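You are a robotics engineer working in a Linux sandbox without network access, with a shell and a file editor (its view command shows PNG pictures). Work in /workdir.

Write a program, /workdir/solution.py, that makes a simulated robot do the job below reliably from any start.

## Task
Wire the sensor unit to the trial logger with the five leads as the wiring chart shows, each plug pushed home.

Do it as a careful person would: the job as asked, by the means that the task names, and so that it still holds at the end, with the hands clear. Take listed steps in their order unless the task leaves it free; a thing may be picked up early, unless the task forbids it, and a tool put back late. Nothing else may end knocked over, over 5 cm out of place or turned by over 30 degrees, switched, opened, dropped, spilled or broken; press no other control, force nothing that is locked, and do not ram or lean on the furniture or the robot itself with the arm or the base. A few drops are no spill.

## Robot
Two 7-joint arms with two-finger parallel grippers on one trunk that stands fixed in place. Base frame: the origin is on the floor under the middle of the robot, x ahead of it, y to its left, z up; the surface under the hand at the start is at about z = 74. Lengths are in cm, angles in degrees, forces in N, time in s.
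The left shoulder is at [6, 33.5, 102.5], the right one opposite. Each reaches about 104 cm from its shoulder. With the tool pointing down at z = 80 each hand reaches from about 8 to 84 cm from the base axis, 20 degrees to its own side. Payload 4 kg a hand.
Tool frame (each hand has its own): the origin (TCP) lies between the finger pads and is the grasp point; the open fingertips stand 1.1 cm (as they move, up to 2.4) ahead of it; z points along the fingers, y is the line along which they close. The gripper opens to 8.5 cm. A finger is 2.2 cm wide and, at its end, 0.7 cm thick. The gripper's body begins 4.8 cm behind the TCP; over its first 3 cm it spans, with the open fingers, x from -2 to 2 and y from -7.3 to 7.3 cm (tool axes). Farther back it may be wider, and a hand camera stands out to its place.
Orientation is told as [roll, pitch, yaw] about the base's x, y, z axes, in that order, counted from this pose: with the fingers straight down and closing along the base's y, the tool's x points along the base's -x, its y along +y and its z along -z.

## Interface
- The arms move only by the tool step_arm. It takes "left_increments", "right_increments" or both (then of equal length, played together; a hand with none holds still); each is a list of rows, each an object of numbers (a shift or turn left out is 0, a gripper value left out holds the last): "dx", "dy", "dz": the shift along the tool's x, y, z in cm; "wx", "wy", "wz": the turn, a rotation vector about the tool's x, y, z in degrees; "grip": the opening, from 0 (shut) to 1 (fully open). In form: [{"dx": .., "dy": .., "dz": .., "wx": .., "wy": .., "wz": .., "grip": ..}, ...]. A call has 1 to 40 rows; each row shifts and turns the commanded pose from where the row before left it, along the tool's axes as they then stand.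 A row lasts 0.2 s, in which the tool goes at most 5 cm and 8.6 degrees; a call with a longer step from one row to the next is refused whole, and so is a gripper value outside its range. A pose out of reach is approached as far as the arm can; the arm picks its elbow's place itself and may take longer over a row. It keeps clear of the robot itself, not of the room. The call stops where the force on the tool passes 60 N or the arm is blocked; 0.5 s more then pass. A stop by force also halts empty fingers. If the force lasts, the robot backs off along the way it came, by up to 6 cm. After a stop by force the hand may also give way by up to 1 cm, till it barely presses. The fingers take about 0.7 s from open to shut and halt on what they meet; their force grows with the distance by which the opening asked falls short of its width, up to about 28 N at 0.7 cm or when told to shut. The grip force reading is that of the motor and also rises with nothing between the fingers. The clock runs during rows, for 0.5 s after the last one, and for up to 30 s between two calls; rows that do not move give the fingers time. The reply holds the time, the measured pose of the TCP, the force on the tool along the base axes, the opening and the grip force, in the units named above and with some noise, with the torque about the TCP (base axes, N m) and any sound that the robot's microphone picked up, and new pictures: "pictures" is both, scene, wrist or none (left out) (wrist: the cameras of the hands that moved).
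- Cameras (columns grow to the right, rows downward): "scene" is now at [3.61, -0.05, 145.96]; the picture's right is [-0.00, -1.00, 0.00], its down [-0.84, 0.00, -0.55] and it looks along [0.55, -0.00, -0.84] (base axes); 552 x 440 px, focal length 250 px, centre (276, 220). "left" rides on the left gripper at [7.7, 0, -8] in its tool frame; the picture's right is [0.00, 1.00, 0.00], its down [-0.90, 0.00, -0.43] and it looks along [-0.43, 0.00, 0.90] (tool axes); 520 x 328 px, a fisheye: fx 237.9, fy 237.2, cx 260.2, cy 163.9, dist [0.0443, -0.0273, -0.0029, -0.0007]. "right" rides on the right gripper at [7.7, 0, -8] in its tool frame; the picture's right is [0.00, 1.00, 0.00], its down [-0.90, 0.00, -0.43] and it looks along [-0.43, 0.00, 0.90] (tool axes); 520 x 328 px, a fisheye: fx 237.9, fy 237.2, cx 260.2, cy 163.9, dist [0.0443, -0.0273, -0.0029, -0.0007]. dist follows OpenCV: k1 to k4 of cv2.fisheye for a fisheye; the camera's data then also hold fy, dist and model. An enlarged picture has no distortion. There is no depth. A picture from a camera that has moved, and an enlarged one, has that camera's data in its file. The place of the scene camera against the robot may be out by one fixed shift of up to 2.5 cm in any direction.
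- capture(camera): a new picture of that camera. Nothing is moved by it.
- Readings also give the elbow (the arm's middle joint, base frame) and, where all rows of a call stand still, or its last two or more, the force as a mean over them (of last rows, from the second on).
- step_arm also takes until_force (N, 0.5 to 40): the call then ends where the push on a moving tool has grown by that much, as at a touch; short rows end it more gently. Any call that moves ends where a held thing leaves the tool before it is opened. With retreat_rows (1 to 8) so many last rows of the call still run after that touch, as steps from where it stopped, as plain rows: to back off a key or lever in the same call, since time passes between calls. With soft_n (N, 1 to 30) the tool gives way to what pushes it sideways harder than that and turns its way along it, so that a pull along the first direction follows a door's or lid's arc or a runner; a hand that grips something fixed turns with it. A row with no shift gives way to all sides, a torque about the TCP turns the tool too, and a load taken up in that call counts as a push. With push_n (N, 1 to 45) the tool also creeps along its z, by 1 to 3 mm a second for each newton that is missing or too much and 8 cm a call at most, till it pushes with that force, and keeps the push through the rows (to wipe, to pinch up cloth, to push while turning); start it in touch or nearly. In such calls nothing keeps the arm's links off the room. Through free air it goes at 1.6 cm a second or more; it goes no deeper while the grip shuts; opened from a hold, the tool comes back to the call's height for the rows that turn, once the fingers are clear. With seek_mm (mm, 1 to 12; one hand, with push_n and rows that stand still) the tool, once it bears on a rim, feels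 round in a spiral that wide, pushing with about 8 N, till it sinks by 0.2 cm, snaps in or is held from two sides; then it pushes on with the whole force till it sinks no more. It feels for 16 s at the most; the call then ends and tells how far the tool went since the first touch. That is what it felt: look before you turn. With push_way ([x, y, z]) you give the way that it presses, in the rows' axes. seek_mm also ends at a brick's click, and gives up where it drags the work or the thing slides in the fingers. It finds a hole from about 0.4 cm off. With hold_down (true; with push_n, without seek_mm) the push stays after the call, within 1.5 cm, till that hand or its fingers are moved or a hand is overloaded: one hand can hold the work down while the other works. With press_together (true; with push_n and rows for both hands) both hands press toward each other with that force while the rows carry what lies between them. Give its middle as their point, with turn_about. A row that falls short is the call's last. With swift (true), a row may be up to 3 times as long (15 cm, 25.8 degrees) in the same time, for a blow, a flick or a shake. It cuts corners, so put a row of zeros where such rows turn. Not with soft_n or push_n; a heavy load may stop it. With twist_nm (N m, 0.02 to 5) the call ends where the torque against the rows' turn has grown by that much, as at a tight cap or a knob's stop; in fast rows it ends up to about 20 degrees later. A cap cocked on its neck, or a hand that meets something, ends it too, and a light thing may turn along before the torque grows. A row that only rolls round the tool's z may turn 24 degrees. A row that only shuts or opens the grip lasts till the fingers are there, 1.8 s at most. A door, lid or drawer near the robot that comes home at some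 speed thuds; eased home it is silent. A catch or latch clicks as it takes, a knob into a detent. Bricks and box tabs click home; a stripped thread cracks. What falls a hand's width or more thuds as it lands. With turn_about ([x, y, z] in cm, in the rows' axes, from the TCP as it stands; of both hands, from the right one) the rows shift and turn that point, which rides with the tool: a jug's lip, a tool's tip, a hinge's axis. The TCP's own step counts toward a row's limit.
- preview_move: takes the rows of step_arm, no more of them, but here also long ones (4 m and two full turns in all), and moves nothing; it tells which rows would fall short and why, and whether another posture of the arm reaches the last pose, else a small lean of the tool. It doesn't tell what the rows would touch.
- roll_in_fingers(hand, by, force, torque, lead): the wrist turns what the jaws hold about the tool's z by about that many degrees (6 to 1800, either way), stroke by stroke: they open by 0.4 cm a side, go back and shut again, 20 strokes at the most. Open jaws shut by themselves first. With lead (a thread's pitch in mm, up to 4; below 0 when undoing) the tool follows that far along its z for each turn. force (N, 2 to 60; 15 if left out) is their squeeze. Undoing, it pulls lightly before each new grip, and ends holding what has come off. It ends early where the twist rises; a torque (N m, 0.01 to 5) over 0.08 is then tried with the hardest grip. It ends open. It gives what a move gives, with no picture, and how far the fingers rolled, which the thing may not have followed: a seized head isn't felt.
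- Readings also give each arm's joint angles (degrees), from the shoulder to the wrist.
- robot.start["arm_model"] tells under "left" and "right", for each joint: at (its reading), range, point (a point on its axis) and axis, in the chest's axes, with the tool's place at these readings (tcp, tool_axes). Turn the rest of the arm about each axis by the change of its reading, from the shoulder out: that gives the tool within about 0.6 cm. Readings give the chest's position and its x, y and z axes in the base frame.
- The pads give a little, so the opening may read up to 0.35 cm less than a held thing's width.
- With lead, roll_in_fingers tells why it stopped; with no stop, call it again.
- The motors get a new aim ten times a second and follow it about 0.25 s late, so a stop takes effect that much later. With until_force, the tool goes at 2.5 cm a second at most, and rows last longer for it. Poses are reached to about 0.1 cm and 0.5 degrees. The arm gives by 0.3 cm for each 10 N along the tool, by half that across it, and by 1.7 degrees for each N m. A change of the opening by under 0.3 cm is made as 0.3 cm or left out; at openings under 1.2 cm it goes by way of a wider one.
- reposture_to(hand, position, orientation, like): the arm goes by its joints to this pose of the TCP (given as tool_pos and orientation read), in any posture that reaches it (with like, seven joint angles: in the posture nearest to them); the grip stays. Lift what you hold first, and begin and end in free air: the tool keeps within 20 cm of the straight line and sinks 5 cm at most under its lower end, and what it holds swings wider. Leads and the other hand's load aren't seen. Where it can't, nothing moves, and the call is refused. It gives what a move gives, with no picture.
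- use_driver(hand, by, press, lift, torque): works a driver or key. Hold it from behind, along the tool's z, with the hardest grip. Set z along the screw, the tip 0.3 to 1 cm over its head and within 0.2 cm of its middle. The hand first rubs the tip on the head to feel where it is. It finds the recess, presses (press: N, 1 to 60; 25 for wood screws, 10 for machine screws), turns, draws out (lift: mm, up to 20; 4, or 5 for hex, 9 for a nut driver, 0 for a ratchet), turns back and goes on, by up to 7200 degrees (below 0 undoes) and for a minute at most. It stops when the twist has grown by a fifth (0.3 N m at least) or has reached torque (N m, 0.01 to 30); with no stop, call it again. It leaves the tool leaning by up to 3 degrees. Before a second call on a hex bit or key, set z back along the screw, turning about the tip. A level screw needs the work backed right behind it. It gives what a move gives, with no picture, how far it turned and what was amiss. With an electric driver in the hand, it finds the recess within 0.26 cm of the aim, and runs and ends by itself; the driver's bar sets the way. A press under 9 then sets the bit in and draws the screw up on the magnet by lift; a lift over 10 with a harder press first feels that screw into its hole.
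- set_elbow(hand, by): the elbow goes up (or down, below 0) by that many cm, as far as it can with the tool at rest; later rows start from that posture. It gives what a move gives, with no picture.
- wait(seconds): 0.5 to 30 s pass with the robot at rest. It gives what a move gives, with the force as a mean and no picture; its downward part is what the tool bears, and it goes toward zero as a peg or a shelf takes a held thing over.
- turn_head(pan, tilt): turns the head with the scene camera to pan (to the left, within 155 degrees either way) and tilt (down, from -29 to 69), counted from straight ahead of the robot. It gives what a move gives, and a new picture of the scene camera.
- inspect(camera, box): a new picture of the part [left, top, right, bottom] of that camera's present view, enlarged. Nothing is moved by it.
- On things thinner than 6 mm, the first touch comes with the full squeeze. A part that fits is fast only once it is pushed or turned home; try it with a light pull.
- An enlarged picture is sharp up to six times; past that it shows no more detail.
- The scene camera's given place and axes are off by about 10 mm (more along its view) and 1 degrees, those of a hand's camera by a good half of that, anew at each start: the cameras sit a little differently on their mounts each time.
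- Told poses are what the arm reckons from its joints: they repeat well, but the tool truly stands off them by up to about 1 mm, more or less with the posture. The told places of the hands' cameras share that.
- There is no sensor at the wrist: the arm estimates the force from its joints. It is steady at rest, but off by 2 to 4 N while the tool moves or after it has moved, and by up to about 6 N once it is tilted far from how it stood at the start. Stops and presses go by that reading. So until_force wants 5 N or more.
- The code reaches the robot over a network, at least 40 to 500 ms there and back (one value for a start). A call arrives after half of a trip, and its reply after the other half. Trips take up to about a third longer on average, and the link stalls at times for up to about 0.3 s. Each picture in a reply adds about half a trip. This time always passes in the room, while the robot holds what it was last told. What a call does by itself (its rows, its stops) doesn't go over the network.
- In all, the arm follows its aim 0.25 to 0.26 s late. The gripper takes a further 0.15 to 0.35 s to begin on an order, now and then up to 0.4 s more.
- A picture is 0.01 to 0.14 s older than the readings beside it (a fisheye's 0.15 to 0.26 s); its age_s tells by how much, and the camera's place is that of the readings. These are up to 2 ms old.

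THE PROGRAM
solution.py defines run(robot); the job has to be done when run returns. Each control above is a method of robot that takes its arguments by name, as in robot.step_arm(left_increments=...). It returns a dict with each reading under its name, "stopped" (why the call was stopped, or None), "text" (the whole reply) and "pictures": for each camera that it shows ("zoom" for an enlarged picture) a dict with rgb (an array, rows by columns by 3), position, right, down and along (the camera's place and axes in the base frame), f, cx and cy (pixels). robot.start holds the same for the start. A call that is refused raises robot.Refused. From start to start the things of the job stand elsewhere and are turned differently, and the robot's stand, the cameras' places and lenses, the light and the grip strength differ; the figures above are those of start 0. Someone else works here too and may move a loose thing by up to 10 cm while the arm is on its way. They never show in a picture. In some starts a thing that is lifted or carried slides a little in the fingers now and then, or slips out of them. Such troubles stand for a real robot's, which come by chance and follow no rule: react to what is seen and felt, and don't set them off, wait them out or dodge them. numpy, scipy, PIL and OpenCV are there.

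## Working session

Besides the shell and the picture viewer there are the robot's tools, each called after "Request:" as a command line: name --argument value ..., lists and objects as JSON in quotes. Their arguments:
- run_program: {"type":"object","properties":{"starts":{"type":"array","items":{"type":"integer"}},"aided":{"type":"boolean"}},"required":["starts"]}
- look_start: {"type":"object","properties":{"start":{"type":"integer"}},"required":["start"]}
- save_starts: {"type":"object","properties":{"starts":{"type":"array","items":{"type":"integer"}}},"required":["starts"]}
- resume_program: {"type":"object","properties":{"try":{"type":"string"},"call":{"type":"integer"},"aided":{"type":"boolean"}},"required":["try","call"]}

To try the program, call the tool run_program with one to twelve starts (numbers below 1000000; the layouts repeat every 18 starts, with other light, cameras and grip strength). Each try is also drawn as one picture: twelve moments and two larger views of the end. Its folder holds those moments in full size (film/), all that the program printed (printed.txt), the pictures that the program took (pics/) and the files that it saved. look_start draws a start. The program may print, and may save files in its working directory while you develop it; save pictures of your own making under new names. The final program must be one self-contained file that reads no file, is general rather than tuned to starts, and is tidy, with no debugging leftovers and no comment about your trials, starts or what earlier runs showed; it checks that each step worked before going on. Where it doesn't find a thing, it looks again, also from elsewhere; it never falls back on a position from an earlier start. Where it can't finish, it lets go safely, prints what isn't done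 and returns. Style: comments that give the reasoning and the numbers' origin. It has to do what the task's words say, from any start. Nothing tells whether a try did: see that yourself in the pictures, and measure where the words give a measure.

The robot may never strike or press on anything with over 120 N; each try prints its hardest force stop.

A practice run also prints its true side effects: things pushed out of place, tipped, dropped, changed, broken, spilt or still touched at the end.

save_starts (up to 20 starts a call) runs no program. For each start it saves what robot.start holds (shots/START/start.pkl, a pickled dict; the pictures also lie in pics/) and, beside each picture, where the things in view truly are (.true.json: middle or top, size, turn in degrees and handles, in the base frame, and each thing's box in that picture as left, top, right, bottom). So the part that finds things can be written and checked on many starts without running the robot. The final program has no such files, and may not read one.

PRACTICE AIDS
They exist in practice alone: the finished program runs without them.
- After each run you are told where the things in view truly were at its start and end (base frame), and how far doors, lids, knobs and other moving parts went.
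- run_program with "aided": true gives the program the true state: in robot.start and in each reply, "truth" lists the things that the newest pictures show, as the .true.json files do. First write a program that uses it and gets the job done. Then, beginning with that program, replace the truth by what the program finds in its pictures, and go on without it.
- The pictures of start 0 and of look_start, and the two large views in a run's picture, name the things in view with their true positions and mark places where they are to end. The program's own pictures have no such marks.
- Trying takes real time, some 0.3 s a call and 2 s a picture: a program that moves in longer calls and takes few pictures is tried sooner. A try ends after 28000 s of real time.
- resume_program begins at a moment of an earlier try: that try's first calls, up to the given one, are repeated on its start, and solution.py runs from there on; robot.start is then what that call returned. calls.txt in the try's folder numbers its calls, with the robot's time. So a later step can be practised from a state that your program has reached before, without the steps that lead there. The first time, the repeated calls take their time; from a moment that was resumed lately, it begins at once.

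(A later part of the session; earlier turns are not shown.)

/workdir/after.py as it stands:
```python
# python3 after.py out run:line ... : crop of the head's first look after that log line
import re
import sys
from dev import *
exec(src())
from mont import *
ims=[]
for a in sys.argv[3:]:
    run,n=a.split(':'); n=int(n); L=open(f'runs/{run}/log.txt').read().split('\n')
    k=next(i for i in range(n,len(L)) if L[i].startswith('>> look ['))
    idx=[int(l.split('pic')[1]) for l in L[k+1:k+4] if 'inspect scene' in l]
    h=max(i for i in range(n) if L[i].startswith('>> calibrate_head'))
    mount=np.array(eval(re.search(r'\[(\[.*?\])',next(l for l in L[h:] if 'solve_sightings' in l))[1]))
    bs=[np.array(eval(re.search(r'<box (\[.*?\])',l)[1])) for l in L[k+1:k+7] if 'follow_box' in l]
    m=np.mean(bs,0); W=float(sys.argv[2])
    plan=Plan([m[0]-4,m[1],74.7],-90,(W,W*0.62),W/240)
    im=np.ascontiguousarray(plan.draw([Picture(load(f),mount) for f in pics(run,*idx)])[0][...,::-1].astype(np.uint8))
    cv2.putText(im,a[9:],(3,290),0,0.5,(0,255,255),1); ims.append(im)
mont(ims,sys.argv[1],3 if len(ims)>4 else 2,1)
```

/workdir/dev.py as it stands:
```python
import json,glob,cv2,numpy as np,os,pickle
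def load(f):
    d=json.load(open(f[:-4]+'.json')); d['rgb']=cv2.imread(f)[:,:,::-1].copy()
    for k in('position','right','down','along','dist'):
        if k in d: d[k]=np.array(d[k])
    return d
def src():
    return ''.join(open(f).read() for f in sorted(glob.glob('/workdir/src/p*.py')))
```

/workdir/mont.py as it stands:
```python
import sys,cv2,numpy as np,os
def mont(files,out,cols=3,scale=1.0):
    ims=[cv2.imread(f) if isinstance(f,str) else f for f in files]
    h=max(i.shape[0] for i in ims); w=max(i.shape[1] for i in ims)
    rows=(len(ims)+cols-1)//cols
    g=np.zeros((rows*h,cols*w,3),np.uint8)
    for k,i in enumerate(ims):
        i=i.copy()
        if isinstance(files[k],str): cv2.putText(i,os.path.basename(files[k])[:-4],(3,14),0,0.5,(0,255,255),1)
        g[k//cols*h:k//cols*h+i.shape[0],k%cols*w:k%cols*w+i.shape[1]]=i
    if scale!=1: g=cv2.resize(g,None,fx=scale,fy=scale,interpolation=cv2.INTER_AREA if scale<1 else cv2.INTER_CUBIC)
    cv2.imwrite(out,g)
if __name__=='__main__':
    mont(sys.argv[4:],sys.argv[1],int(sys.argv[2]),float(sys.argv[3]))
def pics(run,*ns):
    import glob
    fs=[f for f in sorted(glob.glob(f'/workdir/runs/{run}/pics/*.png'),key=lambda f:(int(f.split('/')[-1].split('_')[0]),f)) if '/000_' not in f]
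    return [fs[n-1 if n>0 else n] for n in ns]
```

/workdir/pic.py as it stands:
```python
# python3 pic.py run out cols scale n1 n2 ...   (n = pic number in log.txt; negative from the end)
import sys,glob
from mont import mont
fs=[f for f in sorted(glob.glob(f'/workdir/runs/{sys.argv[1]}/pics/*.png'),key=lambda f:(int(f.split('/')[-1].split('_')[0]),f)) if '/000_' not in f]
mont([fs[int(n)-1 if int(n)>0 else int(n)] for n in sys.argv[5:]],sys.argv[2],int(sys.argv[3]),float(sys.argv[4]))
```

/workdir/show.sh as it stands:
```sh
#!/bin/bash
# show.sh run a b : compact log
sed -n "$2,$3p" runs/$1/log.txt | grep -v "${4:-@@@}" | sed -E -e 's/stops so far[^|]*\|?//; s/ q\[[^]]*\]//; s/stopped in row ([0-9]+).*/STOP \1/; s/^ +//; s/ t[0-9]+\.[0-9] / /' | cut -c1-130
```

```bash
cd /workdir && ./show.sh 028_start11 1205 1226 "solve_s\|follow"; echo; ./show.sh 028_start11 1258 1268 "solve_s\|follow"; echo; ./show.sh 028_start2 890 905 "solve_s\|follow"; echo;  ./show.sh 028_start2 1130 1160 "solve_s\|follow"; echo; ./show.sh 028_start4 238 253 "solve_s\|follow"; echo; ./show.sh 028_start13 1195 1232 "solve_s\|follow"
```

```text
= sight_box .
= reach_socket [left <red [-0.16, 0.0, 2.62] az0.0 el50.0> [-174.93 7 20]]
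#497 step l [54.33,-2.85,82.32] o-40.0,5.3 F[-0.6,1.9,0.6] w2.28/0.1 
true [60.7, 31.9, 74.8] tilt 82
true [56.1, -2.8, 79.4] tilt 0
#498 step l [54.35,-2.97,82.36] o-40.0,5.3 F[0.9,-0.7,1.3] w1.4/31.7 
true [60.7, 31.9, 74.8] tilt 82
true [56.1, -2.8, 79.4] tilt 1
#499 step l [54.17,-2.51,86.41] o-39.2,4.8 F[-0.7,4.0,-13.2] w1.44/31.4 
true [60.7, 31.9, 74.8] tilt 82
true [55.9, -2.1, 83.3] tilt 6
#500 step l [55.27,-3.03,84.73] o-43.3,5.7 F[4.6,6.1,26.3] w1.44/31.9 heard: pop
true [60.7, 31.8, 74.9] tilt 80
true [56.8, -2.8, 82.3] tilt 11
#501 step l [55.24,-2.98,84.61] o-43.2,5.8 F[2.6,2.9,0.3] w2.23/0.0 
true [55.4, -2.2, 79.5] tilt 90
>> leave_socket [left <red [-0.16, 0.0, 2.62] az0.0 el50.0> 1 [-174.93 7 20]]
#502 step l [46.9,-3.6,91.79] o-17.6,4.5 F[0.8,0.9,0.4] w2.28/0.0 
true [55.4, -2.2, 79.5] tilt 90
!! unplug the red plug does not come out
!! try_laying_out the red plug does not come out
>> rest [left]

= reach_socket [left <red [-0.16, 0.0, 2.62] az0.0 el50.0> [-175.65 9 0]]
#513 step l [54.25,-1.63,82.47] o-40.3,4.7 F[-0.7,-0.7,4.0] w2.28/1.2 
true [55.5, -2.2, 79.5] tilt 90
#514 step l [54.17,-1.55,82.62] o-40.4,4.3 F[-1.7,1.0,5.7] w0.0/21.9 
true [55.5, -1.5, 79.5] tilt 90
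#515 step l [54.16,-1.54,82.62] o-40.3,4.3 F[1.5,1.6,0.0] w2.21/0.0 
true [55.4, -1.9, 79.6] tilt 82
>> leave_socket [left <red [-0.16, 0.0, 2.62] az0.0 el50.0> 1 [-175.65 9 0]]
#516 step l [45.38,-1.99,91.06] o-39.9,4.3 F[1.2,3.0,0.3] w2.21/0.0 
true [55.4, -1.9, 79.6] tilt 82
!! unplug the red plug is not in the fingers

true [52.4, 17.8, 76.8] tilt 41
true [65.6, -14.7, 79.4] tilt 0
#366 step r [64.02,-14.97,86.84] o-39.9,9.3 F[-2.0,1.4,-16.2] w1.55/28.7 
true [52.4, 17.7, 76.8] tilt 41
true [65.9, -15.1, 84.0] tilt 11
#367 step r [64.14,-15.59,82.7] o-40.5,7.7 F[0.1,-5.6,-7.0] w1.4/28.6 
true [52.2, 17.7, 76.7] tilt 43
true [66.1, -15.4, 79.7] tilt 2
#368 step r [63.99,-15.69,82.52] o-40.1,8.6 F[-0.2,0.6,-0.2] w2.24/0.1 
true [52.2, 17.7, 76.7] tilt 43
true [66.1, -15.5, 79.8] tilt 1
>> leave_socket [right <green [-0.16, 0.0, 2.62] az0.0 el50.0> 1 [-171.13 7 20]]
#369 step r [56.65,-15.5,92.85] o-20.1,9.2 F[-2.0,0.8,-2.1] w2.24/0.1 
true [52.2, 17.7, 76.7] tilt 43
true [66.1, -15.5, 79.8] tilt 1
!! unplug the green plug does not come out

= refine_box {0, 2, 3, 4}
= sight_box .
= reach_socket [right <green [-0.16, 0.0, 2.62] az0.0 el50.0> [-167.50 7 20]]
#451 step r [65.5,-17.32,82.13] o-39.8,12.1 F[-1.5,-0.2,-0.6] w2.16/0.0 
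true [56.9, -8.3, 76.1] tilt 56
#452 step r [65.48,-17.27,82.17] o-39.8,12.1 F[-1.2,0.7,-0.5] w1.4/28.9 
true [56.9, -8.3, 76.1] tilt 56
#453 step r [65.36,-17.54,86.67] o-40.1,12.6 F[-1.4,1.2,-1.4] w1.4/29.1 heard: pop
true [56.9, -8.3, 76.1] tilt 56
>> leave_socket [right <green [-0.16, 0.0, 2.62] az0.0 el50.0> 1 [-167.50 7 20]]
#454 step r [58.62,-18.83,93.28] o-20.3,12.5 F[2.5,0.4,-1.8] w1.4/28.9 
true [56.9, -8.3, 76.1] tilt 56
= unplug [right <green [-0.16, 0.0, 2.62] az0.0 el50.0> [49.8,-20.83,80.41,192.53,-20.3]]
>> lay_out [right <green [-0.16, 0.0, 2.62] az0.0 el50.0> [<green [33.56, -21.51, 74.7] az-90.0 el0.0> <green [33.56, 30.49, 74.7]
#455 step r [50.78,-7.1,126.23] o-20.2,12.5 F[-1.0,-0.5,-1.5] w1.4/28.5 
true [56.9, -8.3, 76.1] tilt 56
#456 repo r [59.27,-12.75,127.22] o12.8,114.0 F[-1.1,-0.4,-1.2] w1.4/28.2 
true [56.9, -8.3, 76.1] tilt 56
REFUSED reposture_to it found no way there; nothing moved
REFUSED reposture_to it found no way there; nothing moved
#457 step r [51.18,-3.18,138.42] o46.5,146.0 F[-0.4,-1.5,3.3] w1.4/29.0 
true [56.9, -8.3, 76.1] tilt 56
#458 repo r [33.57,-14.47,119.64] o50.2,-90.3 F[-0.2,-1.3,1.9] w1.4/28.8 
true [56.9, -8.3, 76.1] tilt 56
#459 step r [33.65,28.45,76.57] o49.6,-89.6 F[0.5,-1.7,3.5] w1.4/28.8 
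true [56.9, -8.3, 76.1] tilt 56
= try_laying_out True
#460 step r [33.66,28.45,76.59] o49.6,-89.6 F[0.3,-1.5,3.8] w2.65/0.0 
true [56.9, -8.3, 76.1] tilt 56

= sight_box .
= reach_socket [right <yellow [-0.16, 0.0, 2.62] az0.0 el50.0> [-182.07 9 0]]
#110 step r [67.86,-6.47,82.34] o-39.9,-2.2 F[1.0,-1.3,0.0] w2.28/0.0 
true [69.7, -6.6, 79.4] tilt 0
#111 step r [67.85,-6.51,82.36] o-40.0,-2.2 F[1.1,-1.5,0.3] w1.36/30.3 
true [69.7, -6.6, 79.4] tilt 0
#112 step r [67.61,-6.47,86.41] o-39.1,-1.7 F[0.8,0.5,-15.1] w1.52/31.4 
true [69.4, -6.9, 83.3] tilt 10
#113 step r [69.02,-6.4,84.9] o-43.4,-2.8 F[6.0,-2.4,20.0] w1.4/30.6 heard: pop
true [70.8, -6.6, 82.3] tilt 14
#114 step r [69.04,-6.4,84.83] o-43.5,-2.8 F[1.8,-1.2,-2.2] w2.16/0.1 
true [74.0, -7.4, 79.5] tilt 90
>> leave_socket [right <yellow [-0.16, 0.0, 2.62] az0.0 el50.0> 1 [-182.07 9 0]]
#115 step r [58.29,-6.27,89.56] o-37.4,-1.7 F[1.5,-1.7,-2.8] w2.16/0.1 
true [74.0, -7.4, 79.5] tilt 90
!! unplug the yellow plug does not come out

= options green laying_out0:10 searching:0 crowd [0.00]
>> try_laying_out [L(600 green {0:<green [49.39, -13.42, 74.8] az-120.0 el0.0>} None) 0]
>> take [right [-10,45,-59,92,-139,-67,1] <green [0.0, 0.0, 2.05] az0.0 el0.0> <green [49.39, -13.42, 74.8] az-120.0 el0.0>]
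#495 repo r [49.44,-13.43,89.83] o0.1,60.1 F[-2.2,-0.2,0.8] w8.51/0.1 
true [63.7, 18.9, 81.5] tilt 44
#496 step r [49.37,-13.38,83.86] o-0.2,60.1 F[-2.4,0.9,0.4] w5.52/0.0 
true [63.7, 18.9, 81.5] tilt 44
#498 capture right pic130
= fit_plug [<green [49.37, -13.43, 74.76] az-122.0 el0.9> 0.90]
= sight_plug <green [49.37, -13.43, 74.76] az-122.0 el0.0>
#499 step r [49.37,-13.38,83.86] o-0.2,60.1 F[-2.4,0.8,0.4] w2.24/0.0 
true [63.7, 18.9, 81.5] tilt 44
#500 step r [49.41,-13.48,81.84] o0.0,57.7 F[0.2,0.2,0.4] w2.24/0.2 
true [63.7, 18.9, 81.5] tilt 44
#501 step r [49.33,-13.42,76.8] o0.0,57.7 F[-0.6,0.7,1.1] w2.24/0.1 
true [63.7, 18.9, 81.5] tilt 44
#502 step r [49.32,-13.42,76.78] o0.0,58.2 F[-0.9,0.2,0.9] w1.37/44.1 
true [63.7, 18.9, 81.5] tilt 44
= take [49.37,-13.43,76.81,-122.05,0.0]
>> lay_out [right <green [0.0, 0.0, 2.05] az0.0 el0.0> [<green [37.86, -15.99, 74.8] az-90.0 el0.0> <green [37.86, 36.01, 74.8] az
#503 step r [52.51,-3.87,118.41] o0.2,58.2 F[-1.6,0.7,-1.5] w1.37/43.8 right hand out of reach, approached as far as the arm can: 
true [50.9, 4.8, 75.7] tilt 65
true [51.9, -4.8, 116.4] tilt 90
#504 step r [49.31,-13.33,86.73] o0.0,57.7 F[-1.1,-0.2,1.1] w1.37/43.7 
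true [48.7, -14.3, 84.7] tilt 90
#505 step r [49.31,-13.29,76.79] o-0.4,57.8 F[-1.2,0.3,0.9] w1.37/44.1 
!! lay_out the green lead could not be laid out anew
!! try_laying_out the green lead could not be laid out anew
#506 step r [49.3,-13.29,76.79] o-0.4,57.8 F[-1.4,0.5,1.2] w2.55/0.4 
>> rest [right]
#507 step r [49.34,-13.2,88.15] o-0.2,57.9 F[-1.1,2.1,-1.3] w2.55/0.0 
true [34.6, -10.7, 76.3] tilt 124
#508 repo r [41.97,-54.06,102.02] o28.0,65.1 F[0.0,2.0,-0.8] w2.55/0.0 heard: thud, thud
>> look []
#509 inspect scene pic131
#510 inspect scene pic132
#511 inspect scene pic133
```

```bash
cd /workdir && ./show.sh 028_start4 140 226 "solve_s\|follow\|inspect"
```

```text
>> look []
= sight_lead L(283 red {0:<red [52.52, 22.17, 74.7] az80.0 el0.0> 1:<red [44.34, -24.78, 74.7] az-100.0 el0.0>} None)
= sight_lead L(294 blue {0:<blue [59.34, 36.97, 74.7] az90.0 el0.0> 1:<blue [59.22, -10.98, 74.7] az-85.0 el0.0>} None)
= sight_lead L(0 yellow {0:<yellow [44.42, 22.67, 74.7] az140.0 el0.0>} None)
= sight_lead L(288 green {0:<green [55.39, 32.97, 74.7] az85.0 el0.0> 1:<green [49.77, -14.38, 74.7] az-95.0 el0.0>} None)
= sight_lead L(285 white {0:<white [46.04, 25.49, 74.7] az95.0 el0.0> 1:<white [55.84, -21.88, 74.7] az-70.0 el0.0>} None)
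= options yellow laying_out1:180 laying_anew0:30 plugging0:126 crowd [0.98]
>> try_laying_anew [L(0 yellow {0:<yellow [44.42, 22.67, 74.7] az140.0 el0.0>} None) 0]
= clear_places [<yellow [42.84, 12.71, 74.7] az144.4 el0.0> <yellow [42.84, 9.71, 74.7] az148.8 el0.0> <yellow [42.84, 6.71, 74.7]
>> shift [<yellow [44.42, 22.67, 74.7] az140.0 el0.0> <yellow [42.84, 12.71, 74.7] az144.4 el0.0> [21.02 left <yellow [0.0, 0.0, 2
>> take [left [-19,31,-49,107,-152,-54,-3] <yellow [0.0, 0.0, 2.05] az0.0 el0.0> <yellow [44.42, 22.67, 74.7] az140.0 el0.0>]
#82 repo l [44.41,22.71,89.73] o0.0,-40.1 F[1.6,0.6,0.6] w8.51/0.1 
true [69.7, -6.6, 79.4] tilt 0
#83 step l [44.36,22.58,83.79] o0.0,-40.1 F[0.1,0.8,1.6] w5.52/0.0 
true [69.7, -6.6, 79.4] tilt 0
#85 capture left pic27
= fit_plug [<yellow [44.25, 22.7, 74.7] az135.5 el0.1> 0.87]
= sight_plug <yellow [44.25, 22.7, 74.7] az135.5 el0.0>
#86 step l [44.36,22.58,83.8] o0.0,-40.1 F[0.1,0.7,1.6] w2.23/0.1 
true [69.7, -6.6, 79.4] tilt 0
#87 step l [44.26,22.67,81.67] o0.3,-44.4 F[0.5,-0.2,0.6] w2.23/0.0 
true [69.7, -6.6, 79.4] tilt 0
#88 step l [44.32,22.67,77.75] o-0.1,-44.3 F[-0.7,-1.0,2.1] w2.23/0.7 STOP 5
true [69.7, -6.6, 79.4] tilt 0
!! take the fingers came down on something
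!! shift the fingers came down on something
!! try_laying_anew the fingers came down on something
>> rest [left]
#89 step l [44.26,22.71,87.98] o-0.2,-44.3 F[0.5,0.8,-0.8] w2.23/0.0 
true [69.7, -6.6, 79.4] tilt 0
#90 repo l [41.99,53.98,102.02] o28.0,-65.1 F[1.1,-0.3,0.3] w2.23/0.0 
true [69.7, -6.6, 79.4] tilt 0
>> look []
= sight_lead L(283 red {0:<red [52.39, 22.09, 74.7] az80.0 el0.0> 1:<red [44.42, -24.86, 74.7] az-95.0 el0.0>} None)
= sight_lead L(294 blue {0:<blue [59.34, 36.97, 74.7] az90.0 el0.0> 1:<blue [59.22, -10.98, 74.7] az-85.0 el0.0>} None)
= sight_lead L(0 yellow {0:<yellow [44.42, 22.67, 74.7] az140.0 el0.0>} None)
= sight_lead L(288 green {0:<green [55.39, 32.97, 74.7] az85.0 el0.0> 1:<green [49.77, -14.38, 74.7] az-95.0 el0.0>} None)
= sight_lead L(285 white {0:<white [45.72, 25.42, 74.7] az100.0 el0.0> 1:<white [56.04, -21.88, 74.7] az-70.0 el0.0>} None)
= options yellow laying_out1:110 laying_anew0:30 plugging0:126 crowd [1.11]
>> try_laying_anew [L(0 yellow {0:<yellow [44.42, 22.67, 74.7] az140.0 el0.0>} None) 0]
= clear_places [<yellow [48.84, 29.21, 74.7] az126.5 el0.0> <yellow [42.84, 12.71, 74.7] az157.9 el0.0> <yellow [42.84, 18.71, 74.
>> shift [<yellow [44.42, 22.67, 74.7] az140.0 el0.0> <yellow [48.84, 29.21, 74.7] az126.5 el0.0> [21.06 left <yellow [0.0, 0.0, 2
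>> take [left [-19,31,-49,107,-152,-54,-3] <yellow [0.0, 0.0, 2.05] az0.0 el0.0> <yellow [44.42, 22.67, 74.7] az140.0 el0.0>]
#94 repo l [44.43,22.66,89.79] o0.0,-39.8 F[2.0,0.0,0.0] w2.23/0.0 
true [69.7, -6.6, 79.4] tilt 0
#95 step l [44.37,22.68,83.73] o-0.1,-40.3 F[0.5,-0.4,1.1] w5.52/0.0 
true [69.7, -6.6, 79.4] tilt 0
#97 capture left pic31
= fit_plug [<yellow [44.14, 22.66, 74.69] az136.9 el0.4> 0.83]
= sight_plug <yellow [44.14, 22.66, 74.69] az136.9 el0.0>
#98 step l [44.37,22.68,83.73] o-0.1,-40.3 F[0.6,-0.3,1.1] w2.23/0.1 
true [69.7, -6.6, 79.4] tilt 0
#99 step l [44.08,22.62,81.67] o0.3,-42.8 F[1.2,0.7,-1.8] w2.23/0.0 
true [69.7, -6.6, 79.4] tilt 0
#100 step l [44.2,22.57,77.65] o-0.2,-43.2 F[0.0,1.7,0.6] w2.23/0.0 STOP 5
true [69.7, -6.6, 79.4] tilt 0
!! take the fingers came down on something
!! shift the fingers came down on something
!! try_laying_anew the fingers came down on something
>> rest [left]
#101 step l [44.19,22.7,88.01] o-0.3,-43.2 F[-0.6,-0.8,0.0] w2.23/0.0 
true [69.7, -6.6, 79.4] tilt 0
#102 repo l [42.04,54.05,102.03] o27.7,-64.8 F[0.7,-1.2,1.1] w2.23/0.1 
true [69.7, -6.6, 79.4] tilt 0
>> look []
= sight_lead L(283 red {0:<red [52.39, 22.09, 74.7] az80.0 el0.0> 1:<red [44.42, -24.86, 74.7] az-95.0 el0.0>} None)
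= sight_lead L(294 blue {0:<blue [59.34, 36.97, 74.7] az90.0 el0.0> 1:<blue [59.22, -10.98, 74.7] az-90.0 el0.0>} None)
= sight_lead L(0 yellow {0:<yellow [44.42, 22.87, 74.7] az140.0 el0.0>} None)
= sight_lead L(288 green {0:<green [55.52, 32.97, 74.7] az85.0 el0.0> 1:<green [50.17, -14.11, 74.7] az-90.0 el0.0>} None)
= sight_lead L(285 white {0:<white [45.97, 25.42, 74.7] az100.0 el0.0> 1:<white [56.04, -21.88, 74.7] az-70.0 el0.0>} None)
= options yellow laying_out1:40 laying_anew0:30 plugging0:126 crowd [1.13]
>> try_laying_out [L(0 yellow {0:<yellow [44.42, 22.87, 74.7] az140.0 el0.0>} None) 1]
```

```bash
cd /workdir && python3 pic.py 028_start4 v/a.png 2 1.2 27 29 && cat src/p6_table.py
```

```text
# ---------------------------------------------------------------------------
# What is where on the bench
# ---------------------------------------------------------------------------
def corners_of(xs, ys, zs):
    return np.array(list(itertools.product(xs, ys, zs)), float)


def solve_sightings(sightings, boxes, mount, mount_spread, box_spread):
    """The camera's mount and the boxes' poses that explain ring sightings, each given as (picture,
    box index, socket index, pixel). Also gives the median miss in pixels."""
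    def unpack(x):
        return (mount + x[:6] * mount_spread,
                [b.moved(b.middle + d[:3], b.yaw + d[3]) for b, d in zip(boxes, x[6:].reshape(-1, 4) * box_spread)])

    def misses(x):
        trial, moved = unpack(x)
        return np.array([picture.remounted(trial).project(moved[which].socket(index)) - pixel
                         for picture, which, index, pixel in sightings])

    def residuals(x):
        miss = misses(x).ravel() / 0.4             # rings are found to about 0.4 px
        return np.r_[miss / (1 + (miss / 2) ** 2) ** 0.25, x]

    x = least_squares(residuals, np.zeros(6 + 4 * len(boxes))).x
    return *unpack(x), float(np.median(np.linalg.norm(misses(x), axis=1)))


class Table:
    """The table top as some pictures show it, redrawn level at the height of lying plugs."""

    def __init__(self, pictures, plan, boxes, standing):
        self.plan, self.boxes, self.eye = plan, boxes, pictures[0].position
        rgb, seen = plan.draw(pictures)
        self.behind_box = [self.shadow_of(box.corners(0.15)) for box in boxes]
        self.open = seen & ~np.any(self.behind_box, 0)
        near_boxes = np.min([box.distance(plan.points[::4, ::4]) for box in boxes], 0) < 45
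        sample = rgb[::4, ::4][self.open[::4, ::4] & near_boxes]
        brightness = sample.sum(1)
        self.colour = np.median(sample[brightness > 0.6 * np.percentile(brightness, 75)], 0)
        # Shadows are soft, so the table's brightness round about tells how much light a cell gets.
        light = rgb.sum(2) / self.colour.sum()
        bare = np.float32(self.open & (np.abs(light - 0.87) < 0.37))
        shade = (blur(light * bare, 1.5 / plan.step) + 0.02) / (blur(bare, 1.5 / plan.step) + 0.02)
        self.maps = colour_maps(rgb, self.colour * shade[..., None])
        for socket in standing:                    # plugs that are in are no longer looked for
            seen &= ~self.shadow_of(socket + corners_of((-1.2, 1.2), (-1.2, 1.2), (0, 4.5)))
        for values in self.maps.values():
            values *= seen
        self.maps["red"] *= ~self.behind_box[0]
        for hidden in self.behind_box:
            self.maps["white"] *= ~hidden
            self.maps["black"] *= ~hidden

    def shadow_of(self, points):
        """The cells that a convex thing hides from the camera."""
        rays = points - self.eye
        ground = self.eye + rays * ((self.plan.middle[2] - self.eye[2]) / np.minimum(rays[:, 2:], -0.5))
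        mask = np.zeros(self.plan.points.shape[:2], np.uint8)
        return cv2.fillConvexPoly(mask, cv2.convexHull(np.round(self.plan.cell(ground)).astype(np.int32)), 1) > 0

    def plugs(self, colour, least=0.68):
        return [plug for score, plug in find_plugs(self.plan, self.maps, colour) if score > least]

    def crowding(self, plug):
        """The area (cm^2) of other leads where the fingers come down beside the barrel."""
        along, across = np.meshgrid(np.arange(-2.4, 0.6, 0.1), np.arange(-2.2, 2.21, 0.1))
        points = plug.at(along) + across[..., None] * unit(np.cross(UP, plug.axis))
        others = np.max([self.maps[colour] for colour in COLOURS if colour != plug.colour], 0)
        values = cv2.remap(others, self.plan.cell(points).astype(np.float32), None, cv2.INTER_LINEAR)
        return float(values[(values > 0.4) & (np.abs(across) > 0.6)].sum() * 0.01)

    def trace(self, first, second):
        """The cord between two plugs: the cheapest path, where its own colour is cheap, and other
        cords and the boxes, which may hide it, cost less than bare table."""
        own = self.maps[first.colour]
        cover = np.max([self.maps[colour] for colour in COLOURS] + self.behind_box, 0)
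        cost = cv2.resize(1 + (1 - blur(own, 0.6)) ** 2 * (30 - 20 * cover), None, fx=0.5, fy=0.5,
                          interpolation=cv2.INTER_AREA)
        index = np.arange(cost.size).reshape(cost.shape)
        pairs = [(index[:, :-1], index[:, 1:], 1), (index[:-1], index[1:], 1),
                 (index[:-1, :-1], index[1:, 1:], 1.41), (index[:-1, 1:], index[1:, :-1], 1.41)]
        a, b = (np.concatenate([pair[k].ravel() for pair in pairs]) for k in (0, 1))
        lengths = np.concatenate([np.full(pair[0].size, pair[2]) for pair in pairs])
        graph = csr_matrix(((cost.flat[a] + cost.flat[b]) * lengths, (a, b)), (cost.size,) * 2)
        cells = (self.plan.cell([first.at(-3.0), second.at(-3.0)])[:, ::-1] / 2).astype(int)
        start, node = np.ravel_multi_index(cells.T, cost.shape, mode="clip")
        before = dijkstra(graph, directed=False, indices=start, return_predecessors=True)[1]
        path = [node]
        while path[-1] != start:
            path.append(before[path[-1]])
        return self.plan.place(2 * np.array(np.unravel_index(path[::-1], cost.shape)[::-1]).T + 0.5)

    def along(self, image, points):
        return cv2.remap(image, self.plan.cell(points)[None].astype(np.float32), None, cv2.INTER_LINEAR)[0]

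    def is_covered(self, colour, cord):
        """Whether another lead lies over a cord: a crossing hides 0.25 cm of it or more."""
        gone = self.along(cv2.dilate(self.maps[colour], np.ones((2, 2))), cord) < 0.3
        return any(2 * self.plan.step * self.along(self.maps[other], cord)[gone].sum() > 0.15
                   for other in COLOURS if other != colour)

    def room(self, colour):
        """For each cell, how far it is from the nearest other lead."""
        others = np.max([self.maps[other] for other in COLOURS if other != colour], 0)
        return cv2.distanceTransform((others < 0.5).astype(np.uint8), cv2.DIST_L2, 5) * self.plan.step

    def box_over(self, cord, margin):
        """The index of a box that a cord comes nearer than `margin`, which is below zero under it."""
        return next((k for k, box in enumerate(self.boxes) if box.distance(cord + 1.7 * UP).min() < margin), None)
```

View /workdir/v/a.png

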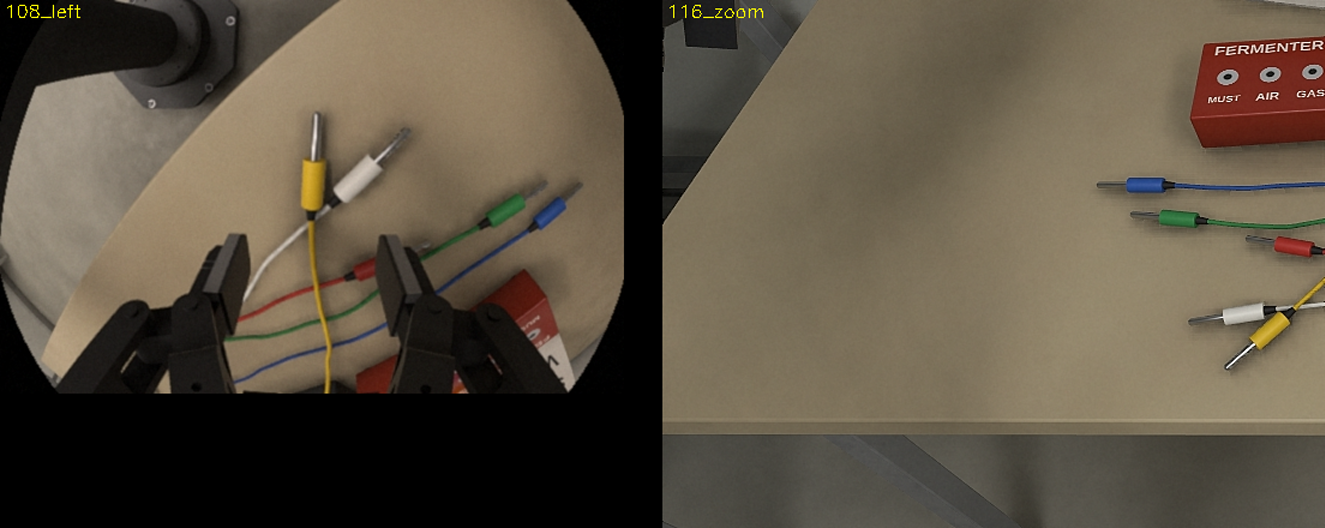

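```bash
cd /workdir && sed -n 1236,1245p runs/028_start7/log.txt | grep -v ">> lay" | cut -c1-260; echo; sed -n 1325,1333p runs/028_start7/log.txt | grep -v ">> lay"| cut -c1-260; echo; ./show.sh 028_start9 633 648 "solve_s\|follow\|inspect\|true"; ./show.sh 028_start7 354 365 "solve_s\|follow\|inspect\|true"; python3 pic.py 028_start9 v/b1.png 1 1 $(sed -n 633,648p runs/028_start9/log.txt | grep -o "pic[0-9]*" | tr -d pic); python3 pic.py 028_start7 v/b2.png 1 1 $(sed -n 354,365p runs/028_start7/log.txt | grep -o "pic[0-9]*" | tr -d pic); python3 -c "
import cv2,numpy as np
cv2.imwrite('v/a.png',np.hstack([cv2.imread('v/b1.png')[:328],cv2.imread('v/b2.png')[:328]]))"
```

```text
  = take [43.68,-3.39,76.72,-109.05,0.0]
   #531 step t1003.7 r [44.01,2.2,120.57] o-0.3,71.0 F[-1.8,-0.7,2.8] w1.37/28.9 q[35,36,-29,28,-162,-118,21] right hand out of reach, approached as far as the arm can: row 13 (row 13: joint 6 at its end (1 is at the shoulder); short by 2.1 cm and 0.0 degrees)
        true [46.5, 14.8, 76.7] tilt 43
        true [43.7, 1.2, 118.6] tilt 90
   #532 step t1018.6 r [43.67,-3.52,86.68] o0.2,71.0 F[-2.4,1.6,1.1] w1.37/28.8 q[16,39,-36,94,-153,-56,10] 
        true [46.7, 13.2, 76.2] tilt 55
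        true [43.3, -4.5, 84.7] tilt 91
   #533 step t1023.3 r [43.71,-3.44,76.68] o-0.2,71.0 F[-1.9,0.6,0.8] w1.37/28.7 q[19,48,-31,99,-146,-42,4] 
        true [46.7, 13.2, 76.2] tilt 55

  = take [42.13,-5.17,76.74,-133.47,0.0]
   #562 step t1089.1 r [43.99,1.01,120.91] o-0.2,46.9 F[-0.6,0.3,0.7] w1.37/29.0 q[32,35,-35,30,-158,-118,-4] right hand out of reach, approached as far as the arm can: row 13 (row 13: joint 6 at its end (1 is at the shoulder); short by 1.8 cm and 0.0 degrees)
        true [46.8, 11.0, 77.1] tilt 33
        true [43.2, 0.1, 119.0] tilt 83
   #563 step t1104.1 r [42.16,-5.14,86.64] o-0.2,46.4 F[-1.2,-1.0,0.6] w1.37/29.0 q[13,37,-37,99,-153,-53,-15] 
        true [41.3, -6.0, 84.8] tilt 83
   #564 step t1108.8 r [42.15,-5.14,76.76] o0.1,46.5 F[-3.0,0.0,0.8] w1.37/29.0 q[18,46,-30,103,-145,-40,-22] 
        true [41.3, -6.0, 74.9] tilt 83

= clear_places [<white [47.49, 16.23, 74.7] az55.2 el0.0> <white [47.49, 19.23, 74.7] az58.2 el0.0> <white [47.49, 22.23, 74.7] az
>> shift [<white [51.83, 13.17, 74.7] az135.0 el0.0> <white [47.49, 16.23, 74.7] az55.2 el0.0> [29.01 left <white [-0.6, 0.0, 2.45
>> take [left [-6,44,-53,88,-143,-67,-99] <white [-0.6, 0.0, 2.45] az90.0 el0.0> <white [51.83, 13.17, 74.7] az135.0 el0.0>]
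#265 repo l [51.41,12.76,90.15] o-0.1,45.1 F[-0.4,-0.5,-1.3] w2.28/0.1 
#266 step l [51.41,12.71,84.14] o0.2,45.2 F[0.2,0.1,-0.2] w5.47/0.0 
#268 capture left pic68
= fit_plug [<white [51.67, 13.32, 74.71] az133.7 el-0.8> 0.84]
= sight_plug <white [51.67, 13.32, 74.71] az133.7 el-0.0>
#269 step l [51.4,12.72,84.15] o0.2,44.7 F[-0.1,-0.1,-0.2] w4.56/0.0 
#270 step l [51.23,12.92,82.15] o0.0,43.8 F[-0.2,-1.2,1.1] w4.56/0.1 
#271 step l [51.29,12.86,77.44] o-0.1,43.8 F[0.2,0.3,5.4] w4.6/0.1 
#272 step l [51.26,12.9,77.45] o-0.3,43.9 F[-0.6,-0.9,4.0] w4.12/25.7 
= clear_places [<white [30.65, 24.46, 74.7] az106.6 el0.0> <white [30.65, 27.46, 74.7] az105.6 el0.0> <white [27.65, 24.46, 74.7] 
>> shift [<white [33.61, 25.46, 74.7] az95.0 el0.0> <white [30.65, 24.46, 74.7] az106.6 el0.0> [47.40 right <white [0.0, 0.0, 2.05
>> take [right [46,67,-70,47,-120,-92,6]v <white [0.0, 0.0, 2.05] az180.0 el0.0> <white [33.61, 25.46, 74.7] az95.0 el0.0>]
#161 repo r [47.25,-8.7,100.4] o15.9,83.2 F[-0.2,-1.2,0.1] w1.2/0.1 
#162 repo r [33.58,25.45,89.73] o0.1,94.8 F[-0.8,-0.5,-1.5] w1.2/0.0 
#163 step r [33.69,25.45,83.8] o-0.1,95.1 F[-2.0,-0.3,0.1] w5.52/0.1 
#165 capture right pic44
= fit_plug [<white [33.87, 25.5, 74.69] az92.7 el-0.5> 0.86]
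= sight_plug <white [33.87, 25.5, 74.69] az92.7 el-0.0>
#166 step r [33.65,25.47,83.81] o-0.1,95.2 F[-2.0,-0.4,0.1] w2.23/0.0 
#167 step r [33.92,25.47,81.76] o0.0,92.5 F[-0.9,0.7,2.0] w2.23/0.1 
#168 step r [33.92,25.52,77.74] o-0.3,92.5 F[0.5,0.5,-0.2] w2.23/0.1 STOP 6
```

View /workdir/v/a.png

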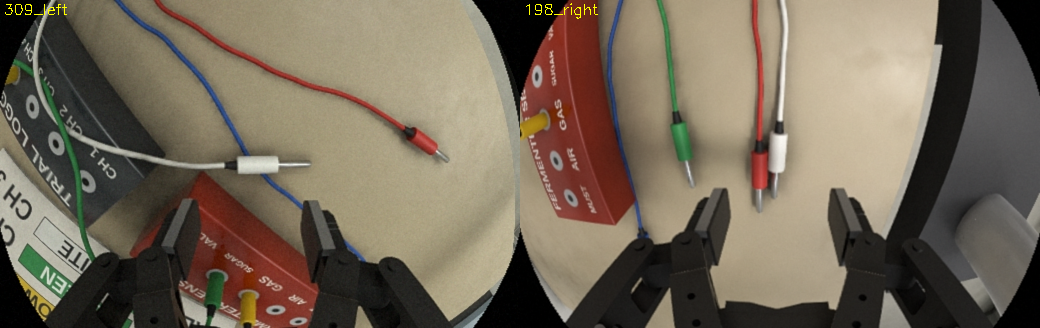

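```bash
cd /workdir && grep -h -o "stopped in row.*" runs/028_*/log.txt | sed -E 's/[0-9.]+/N/g' | cut -c1-170 | sort | uniq -c; cat src/p3_plug.py | sed -n 1,126p; grep -n "def is_free" -A14 src/p2_box.py; sed -n 1,75p src/p1_base.py
```

```text
     14 stopped in row N (left hand): the force on the tool changed by as much as was asked; the commanded pose now lies on the row's line, as far along as the tool got
      1 stopped in row N (left hand): the held thing left the tool; the commanded pose is now the measured one
     13 stopped in row N (right hand): the force on the tool changed by as much as was asked; the commanded pose now lies on the row's line, as far along as the tool got


# ---------------------------------------------------------------------------
# Plugs and cords
# ---------------------------------------------------------------------------
TIP = BARREL_LENGTH / 2 + PIN_LENGTH      # from the barrel's middle


class Plug:
    """`middle` is the middle of the barrel and `axis` points from there to the pin's tip."""

    def __init__(self, colour, middle, axis):
        self.colour, self.middle, self.axis = colour, np.array(middle, float), unit(axis)

    def at(self, along):
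        return self.middle + np.asarray(along, float)[..., None] * self.axis

    def outline(self, eye, with_pin):
        """The edges of barrel, sleeve and pin as seen from `eye`, for fit_outline."""
        to_eye = eye - self.middle
        near = to_eye - (to_eye @ self.axis) * self.axis
        gap, near = np.linalg.norm(near), unit(near)
        across = np.cross(self.axis, near)
        half, points, directions = BARREL_LENGTH / 2, [], []
        tail = -half - SLEEVE_LENGTH
        for ends, radii, count in (((-half + 0.15, half - 0.15), (BARREL_RADIUS,) * 2, 14),
                                   ((-half - 0.2, tail + 0.2), (0.38, 0.30), 3),
                                   ((half + 0.5, TIP - 0.4), (PIN_RADIUS,) * 2, 9))[:2 + with_pin]:
            radius = np.linspace(*radii, count)[:, None]
            for side in (-1, 1):
                points.append(self.at(np.linspace(*ends, count)) + radius * (side * across + radius / gap * near))
                directions.append(np.tile(self.axis, (count, 1)))
        # An end that faces the eye shows the far half of its rim, and the foot of what stands on
        # it; an end that faces away shows the near half of its rim.
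        for along, radius, foot, outer, inner in ((half, BARREL_RADIUS, PIN_RADIUS, (35, 45, 55), (5, 15)),
                                                  (-half, BARREL_RADIUS, SLEEVE_RADIUS, (45, 52, 59), (6, 18)),
                                                  (tail, 0.27, CORD_RADIUS, (), (6, 18, 30)),
                                                  (TIP, TIP_RADIUS, None, (6, 18, 30, 42), ()))[:3 + with_pin]:
            facing = (to_eye @ self.axis - along) * along > 0
            for angles, rim, size in ((outer, -near if facing else near, radius),
                                      (inner, near, foot if facing else radius)):
                if angles:
                    cos, sin, _ = heading(np.outer([-1, 1], angles).ravel()).T[..., None]
                    points.append(self.at(along) + size * (cos * rim + sin * across))
                    directions.append(cos * across - sin * rim)
        return np.vstack(points), np.vstack(directions)


def fit_plug(pictures, plug, shifts, turns, pivot=0.0, with_pin=True):
    """Refines a plug's pose. It may be off by the three `shifts` (vectors, cm) and the two `turns`
    (rotation vectors, degrees) about the point `pivot` cm along it. Also returns the share of
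    its outline that was seen."""
    def posed(x):
        axis = Rotation.from_rotvec(x[3:] @ np.array(turns), degrees=True).apply(plug.axis)
        return Plug(plug.colour, plug.at(pivot) + x[:3] @ np.array(shifts) - pivot * axis, axis)

    x, found = fit_outline(pictures, lambda x, eye: posed(x).outline(eye, with_pin), np.ones(5))
    return posed(x), found.mean(1).min()


def measure_rise(picture, colour, socket):
    """How far the plug in a socket stands above home, or None if none is seen there."""
    home = socket + BARREL_LENGTH / 2 * UP
    toward = unit((picture.position - socket) * [1, 1, 0])
    across = np.cross(UP, toward)
    plug, seen = fit_plug([picture], Plug(colour, home + 0.5 * UP, -UP), [UP, 0.02 * toward, 0.12 * across],
                          [2 * toward, across], pivot=BARREL_LENGTH / 2, with_pin=False)
    return plug.middle[2] - home[2] if seen > 0.6 else None


# Each lead's colour beside that of the table top, which cancels light and colour cast: with
# l = log(colour / table), the values are l(red) - l(green), l(blue) - l(green) and the largest l.
TINTS = {"red": (0.85, 0.08, 0.0), "blue": (-0.45, 0.72, 0.25), "yellow": (0.09, -0.94, 0.17),
         "green": (-0.73, -0.30, -0.1), "white": (-0.08, 0.16, 0.55)}


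def colour_maps(rgb, table):
    """For each lead, how much of its colour each cell has (0 to 1); also how black it is."""
    level = np.log((rgb + 4) / (table + 4))
    hue = level[..., [0, 2]] - level[..., 1:2]
    light = level.max(-1)
    maps = {}
    for colour, tint in TINTS.items():
        tint = np.float32(tint[:2])
        if colour == "white":
            maps[colour] = (np.clip(level[..., 2] / 0.25 - 0.6, 0, 1)
                            * np.clip(3 - np.linalg.norm(hue - tint, axis=-1) / 0.12, 0, 1))
        else:
            share = hue @ tint / (tint @ tint)
            astray = np.linalg.norm(hue - share[..., None] * tint, axis=-1) / np.maximum(share, 0.1)
            maps[colour] = (np.clip(share / 0.35 - 0.7, 0, 1) * np.clip(3 - astray / 0.2, 0, 1)
                            * np.clip(light / 0.3 + 4, 0, 1))
    maps["black"] = np.clip(-light / 0.6 - 0.5, 0, 1)
    return {name: values.astype(np.float32) for name, values in maps.items()}


def find_plugs(plan, maps, colour):
    """Plugs of that colour that lie on the plan, best first, as (score, plug). A plug is a
    barrel-sized patch with none of its colour beside it or ahead, and a black sleeve behind."""
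    own = maps[colour]
    blobs = blur(own, 0.55 / plan.step) - blur(own, 1.6 / plan.step)
    size = 2 * int(1.2 / plan.step) + 1
    rows, columns = np.nonzero((blobs == cv2.dilate(blobs, np.ones((size, size), np.uint8))) & (blobs > 0.17))
    azimuths = np.arange(0, 360, 5.0)
    shifts = np.array([(x, y, 0) for x in np.arange(-0.6, 0.7, 0.2) for y in np.arange(-0.6, 0.7, 0.2)])
    found = []
    for k in np.argsort(-blobs[rows, columns])[:25]:
        middles = plan.place((columns[k], rows[k])) + shifts

        def mean(image, alongs, acrosses):
            along, across = (g.ravel()[:, None] for g in np.meshgrid(alongs, acrosses))
            offsets = along * heading(azimuths)[:, None] + across * heading(azimuths + 90)[:, None]
            cells = plan.cell(middles[:, None, None] + offsets).astype(np.float32)
            return cv2.remap(image, cells.reshape(-1, len(along), 2), None, cv2.INTER_LINEAR).mean(1)

        body = np.linspace(-1.35, 1.35, 5)
        score = (mean(own, body, [-0.45, 0, 0.45]) - mean(own, body, [-1.15, 1.15]) - mean(own, [2.1, 2.6], [-0.5, 0.5])
                 - 0.5 * mean(own, [-2.1], [-0.4, 0, 0.4]) + 0.5 * mean(maps["black"], [-1.95, -2.3], [-0.1, 0.1])
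                 + 0.2 * (mean(own, [-3.0, -3.5, -4.0], [0]) - mean(own, [3.0, 3.5, 4.0], [0]))) / 1.7
        shift, azimuth = divmod(int(score.argmax()), len(azimuths))
        found.append((float(score.max()), Plug(colour, middles[shift], heading(azimuths[azimuth]))))
    kept = []
    for score, plug in sorted(found, key=lambda item: -item[0]):
        if all(np.linalg.norm(plug.middle - other.middle) > 2 for _, other in kept):
            kept.append((score, plug))
    return kept
67:def is_free(picture, socket):
68-    """A free socket responds with 0.45 or more, one with a plug in it with under 0.25."""
69-    plan = Plan(socket, 0, (2.2, 2.2), 0.1)
70-    response = ring_response(plan.draw([picture])[0], plan.step)
71-    return response[np.linalg.norm(plan.points - socket, axis=2) < 0.4].max() > 0.4
72-
73-
74-def find_rows(picture, plan):
75-    """The two best rows of five free sockets on a plan, as (score, box, whether it is red)."""
76-    rgb, seen = plan.draw([picture])
77-    response = cv2.dilate(ring_response(rgb, plan.step) * seen, np.ones((3, 3), np.uint8))
78-    best, best_yaw = np.zeros_like(response), np.zeros_like(response)
79-    for yaw in np.arange(-150.0, -29.0, 1.5):       # the labels face the robot, within 60 degrees
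80-        stride = plan.directions @ heading(yaw) * PITCH / plan.step
81-        five = [cv2.warpAffine(response, np.c_[np.eye(2), k * stride], response.shape[::-1]) for k in range(-2, 3)]
import copy
import itertools
from collections import Counter, namedtuple
from contextlib import suppress

import cv2
import numpy as np
from scipy.optimize import least_squares, linear_sum_assignment
from scipy.sparse import csr_matrix
from scipy.sparse.csgraph import dijkstra
from scipy.spatial.transform import Rotation

# ---------------------------------------------------------------------------
# The parts' sizes in cm, measured in enlarged hand-camera pictures.
# ---------------------------------------------------------------------------
TABLE_GUESS = 74.0                       # from the robot's data sheet; refined from the sockets
BOX_HALF_LENGTH, BOX_HALF_WIDTH, BOX_HEIGHT = 11.0, 5.0, 4.8
PITCH, RING_RADIUS, HOLE_RADIUS = 4.0, 1.02, 0.4
BARREL_RADIUS, BARREL_LENGTH = 0.7, 3.2
PIN_RADIUS, PIN_LENGTH, TIP_RADIUS = 0.3, 3.0, 0.15
SLEEVE_RADIUS, SLEEVE_LENGTH = 0.4, 1.0   # the black cone between barrel and cord
CORD_RADIUS, CORD_LENGTH = 0.18, 43.0
COLOURS = ("red", "blue", "yellow", "green", "white")

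UP = np.array([0.0, 0.0, 1.0])
SIDE = {"left": 1, "right": -1}


class Trouble(Exception):
    """A step did not work; the caller looks again and tries anew."""


# ---------------------------------------------------------------------------
# Geometry
# ---------------------------------------------------------------------------
def unit(v):
    v = np.asarray(v, float)
    return v / np.maximum(np.linalg.norm(v, axis=-1, keepdims=True), 1e-9)


def wrap(degrees):
    return (degrees + 180.0) % 360.0 - 180.0


def heading(azimuth, elevation=0.0):
    """Unit vector(s) at that angle from the base's x axis and above the horizontal."""
    a, e = np.broadcast_arrays(np.radians(azimuth), np.radians(elevation))
    return np.stack([np.cos(a) * np.cos(e), np.sin(a) * np.cos(e), np.sin(e)], -1)


def azimuth_of(v):
    return float(np.degrees(np.arctan2(v[1], v[0])))


def elevation_of(v):
    return float(np.degrees(np.arctan2(v[2], np.hypot(v[0], v[1]))))


def distance_to_segment(points, a, b):
    t = np.clip((points - a) @ (b - a) / max((b - a) @ (b - a), 1e-9), 0, 1)
    return np.linalg.norm(points - a - t[..., None] * (b - a), axis=-1)


# ---------------------------------------------------------------------------
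# Pictures
# ---------------------------------------------------------------------------
class Picture:
    """A picture with its camera model. `mount` (3 shifts in cm, 3 turns in degrees, in the
    camera's own axes) corrects the told place of the camera."""

    def __init__(self, data, mount):
        self.rgb = np.asarray(data["rgb"], np.float32)
        self.focal = np.array([data["f"], data.get("fy", data["f"])])
        self.centre = np.array([data["cx"], data["cy"]]) - 0.5   # told from the pixels' corner
        self.fisheye = data.get("dist")
```

```bash
cd /workdir && grep -n "left the tool" runs/028_*/log.txt | cut -c1-150; python3 after.py v/a.png 40 028_start11:2150 028_start11:2210 028_start11:2280 028_start11:2412 028_start11:2745 028_start11:2970; awk 'NR>2150 && /options|sight_lead|>> lay_out/' runs/028_start11/log.txt | cut -c1-150 | head -24
```

```text
runs/028_start11/log.txt:1872:   #739 step t1448.7 l [62.41,35.32,78.49] o0.4,-85.4 F[3.0,0.1,0.4] w1.32/2.0 q[-30,66,-61,78,-121,-70,49] stopped in r
  = sight_lead L(760 red {0:<red [63.01, 35.91, 74.7] az15.0 el0.0>} None)
  = options red laying_out0:10 searching:0 crowd [0.00]
  = sight_lead L(840 red {0:<red [63.01, 35.91, 74.7] az15.0 el0.0>} None)
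  = options red laying_out0:10 searching:0 crowd [0.00]
>> lay_out [left <red [0.0, 0.0, 2.05] az180.0 el0.0> [<red [28.4, -19.84, 74.7] az-90.0 el0.0> <red [28.4, 32.16, 74.7] az90.0 el0.0> <red [29.9, -19
  = sight_lead L(600 red {0:<red [29.41, -17.89, 74.7] az-145.0 el0.0>} None)
  = options red laying_out0:10 searching:0 crowd [0.00]
  = sight_lead L(288 red {0:<red [48.76, 22.84, 74.7] az-130.0 el0.0> 1:<red [29.41, -17.89, 74.7] az-145.0 el0.0>} None)
  = options red laying_out0:180 laying_out1:180 laying_anew0:23 laying_anew1:36 plugging1:144 crowd [1.51 0.00]
  = sight_lead L(287 red {0:<red [49.58, 23.16, 74.7] az80.0 el0.0> 1:<red [32.96, -18.01, 74.7] az-125.0 el0.0>} None)
  = options red laying_out0:180 laying_out1:180 laying_anew0:23 laying_anew1:36 plugging1:145 crowd [1.16 0.00]
  = sight_lead L(600 red {0:<red [32.96, -18.01, 74.7] az-130.0 el0.0>} None)
  = options red laying_out0:10 searching:0 crowd [0.00]
  = sight_lead L(680 red {0:<red [32.96, -18.01, 74.7] az-130.0 el0.0>} None)
  = options red laying_out0:10 searching:0 crowd [0.00]
>> lay_out [left <red [0.0, 0.0, 2.05] az180.0 el0.0> [<red [35.9, -19.84, 74.7] az-90.0 el0.0> <red [35.9, 32.16, 74.7] az90.0 el0.0> <red [28.4, -19
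  = sight_lead L(89 red {0:<red [48.21, 13.89, 74.7] az-90.0 el0.0> 1:<red [36.41, -19.26, 74.7] az-115.0 el0.0>} None)
  = options red laying_out0:180 laying_out1:180 laying_anew0:23 laying_anew1:36 plugging1:145 crowd [1.38 0.00]
  = sight_lead L(600 red {0:<red [36.21, -19.26, 74.7] az-115.0 el0.0>} None)
  = options red laying_out0:10 searching:0 crowd [0.00]
  = sight_lead L(168 red {0:<red [48.08, 13.64, 74.7] az-85.0 el0.0> 1:<red [36.41, -19.26, 74.7] az-115.0 el0.0>} None)
  = options red laying_out0:110 laying_out1:110 laying_anew0:23 laying_anew1:36 plugging1:145 crowd [1.04 0.00]
  = sight_lead L(760 red {0:<red [30.01, -15.64, 74.7] az-50.0 el0.0>} None)
  = options red laying_out0:10 searching:0 crowd [0.00]
```

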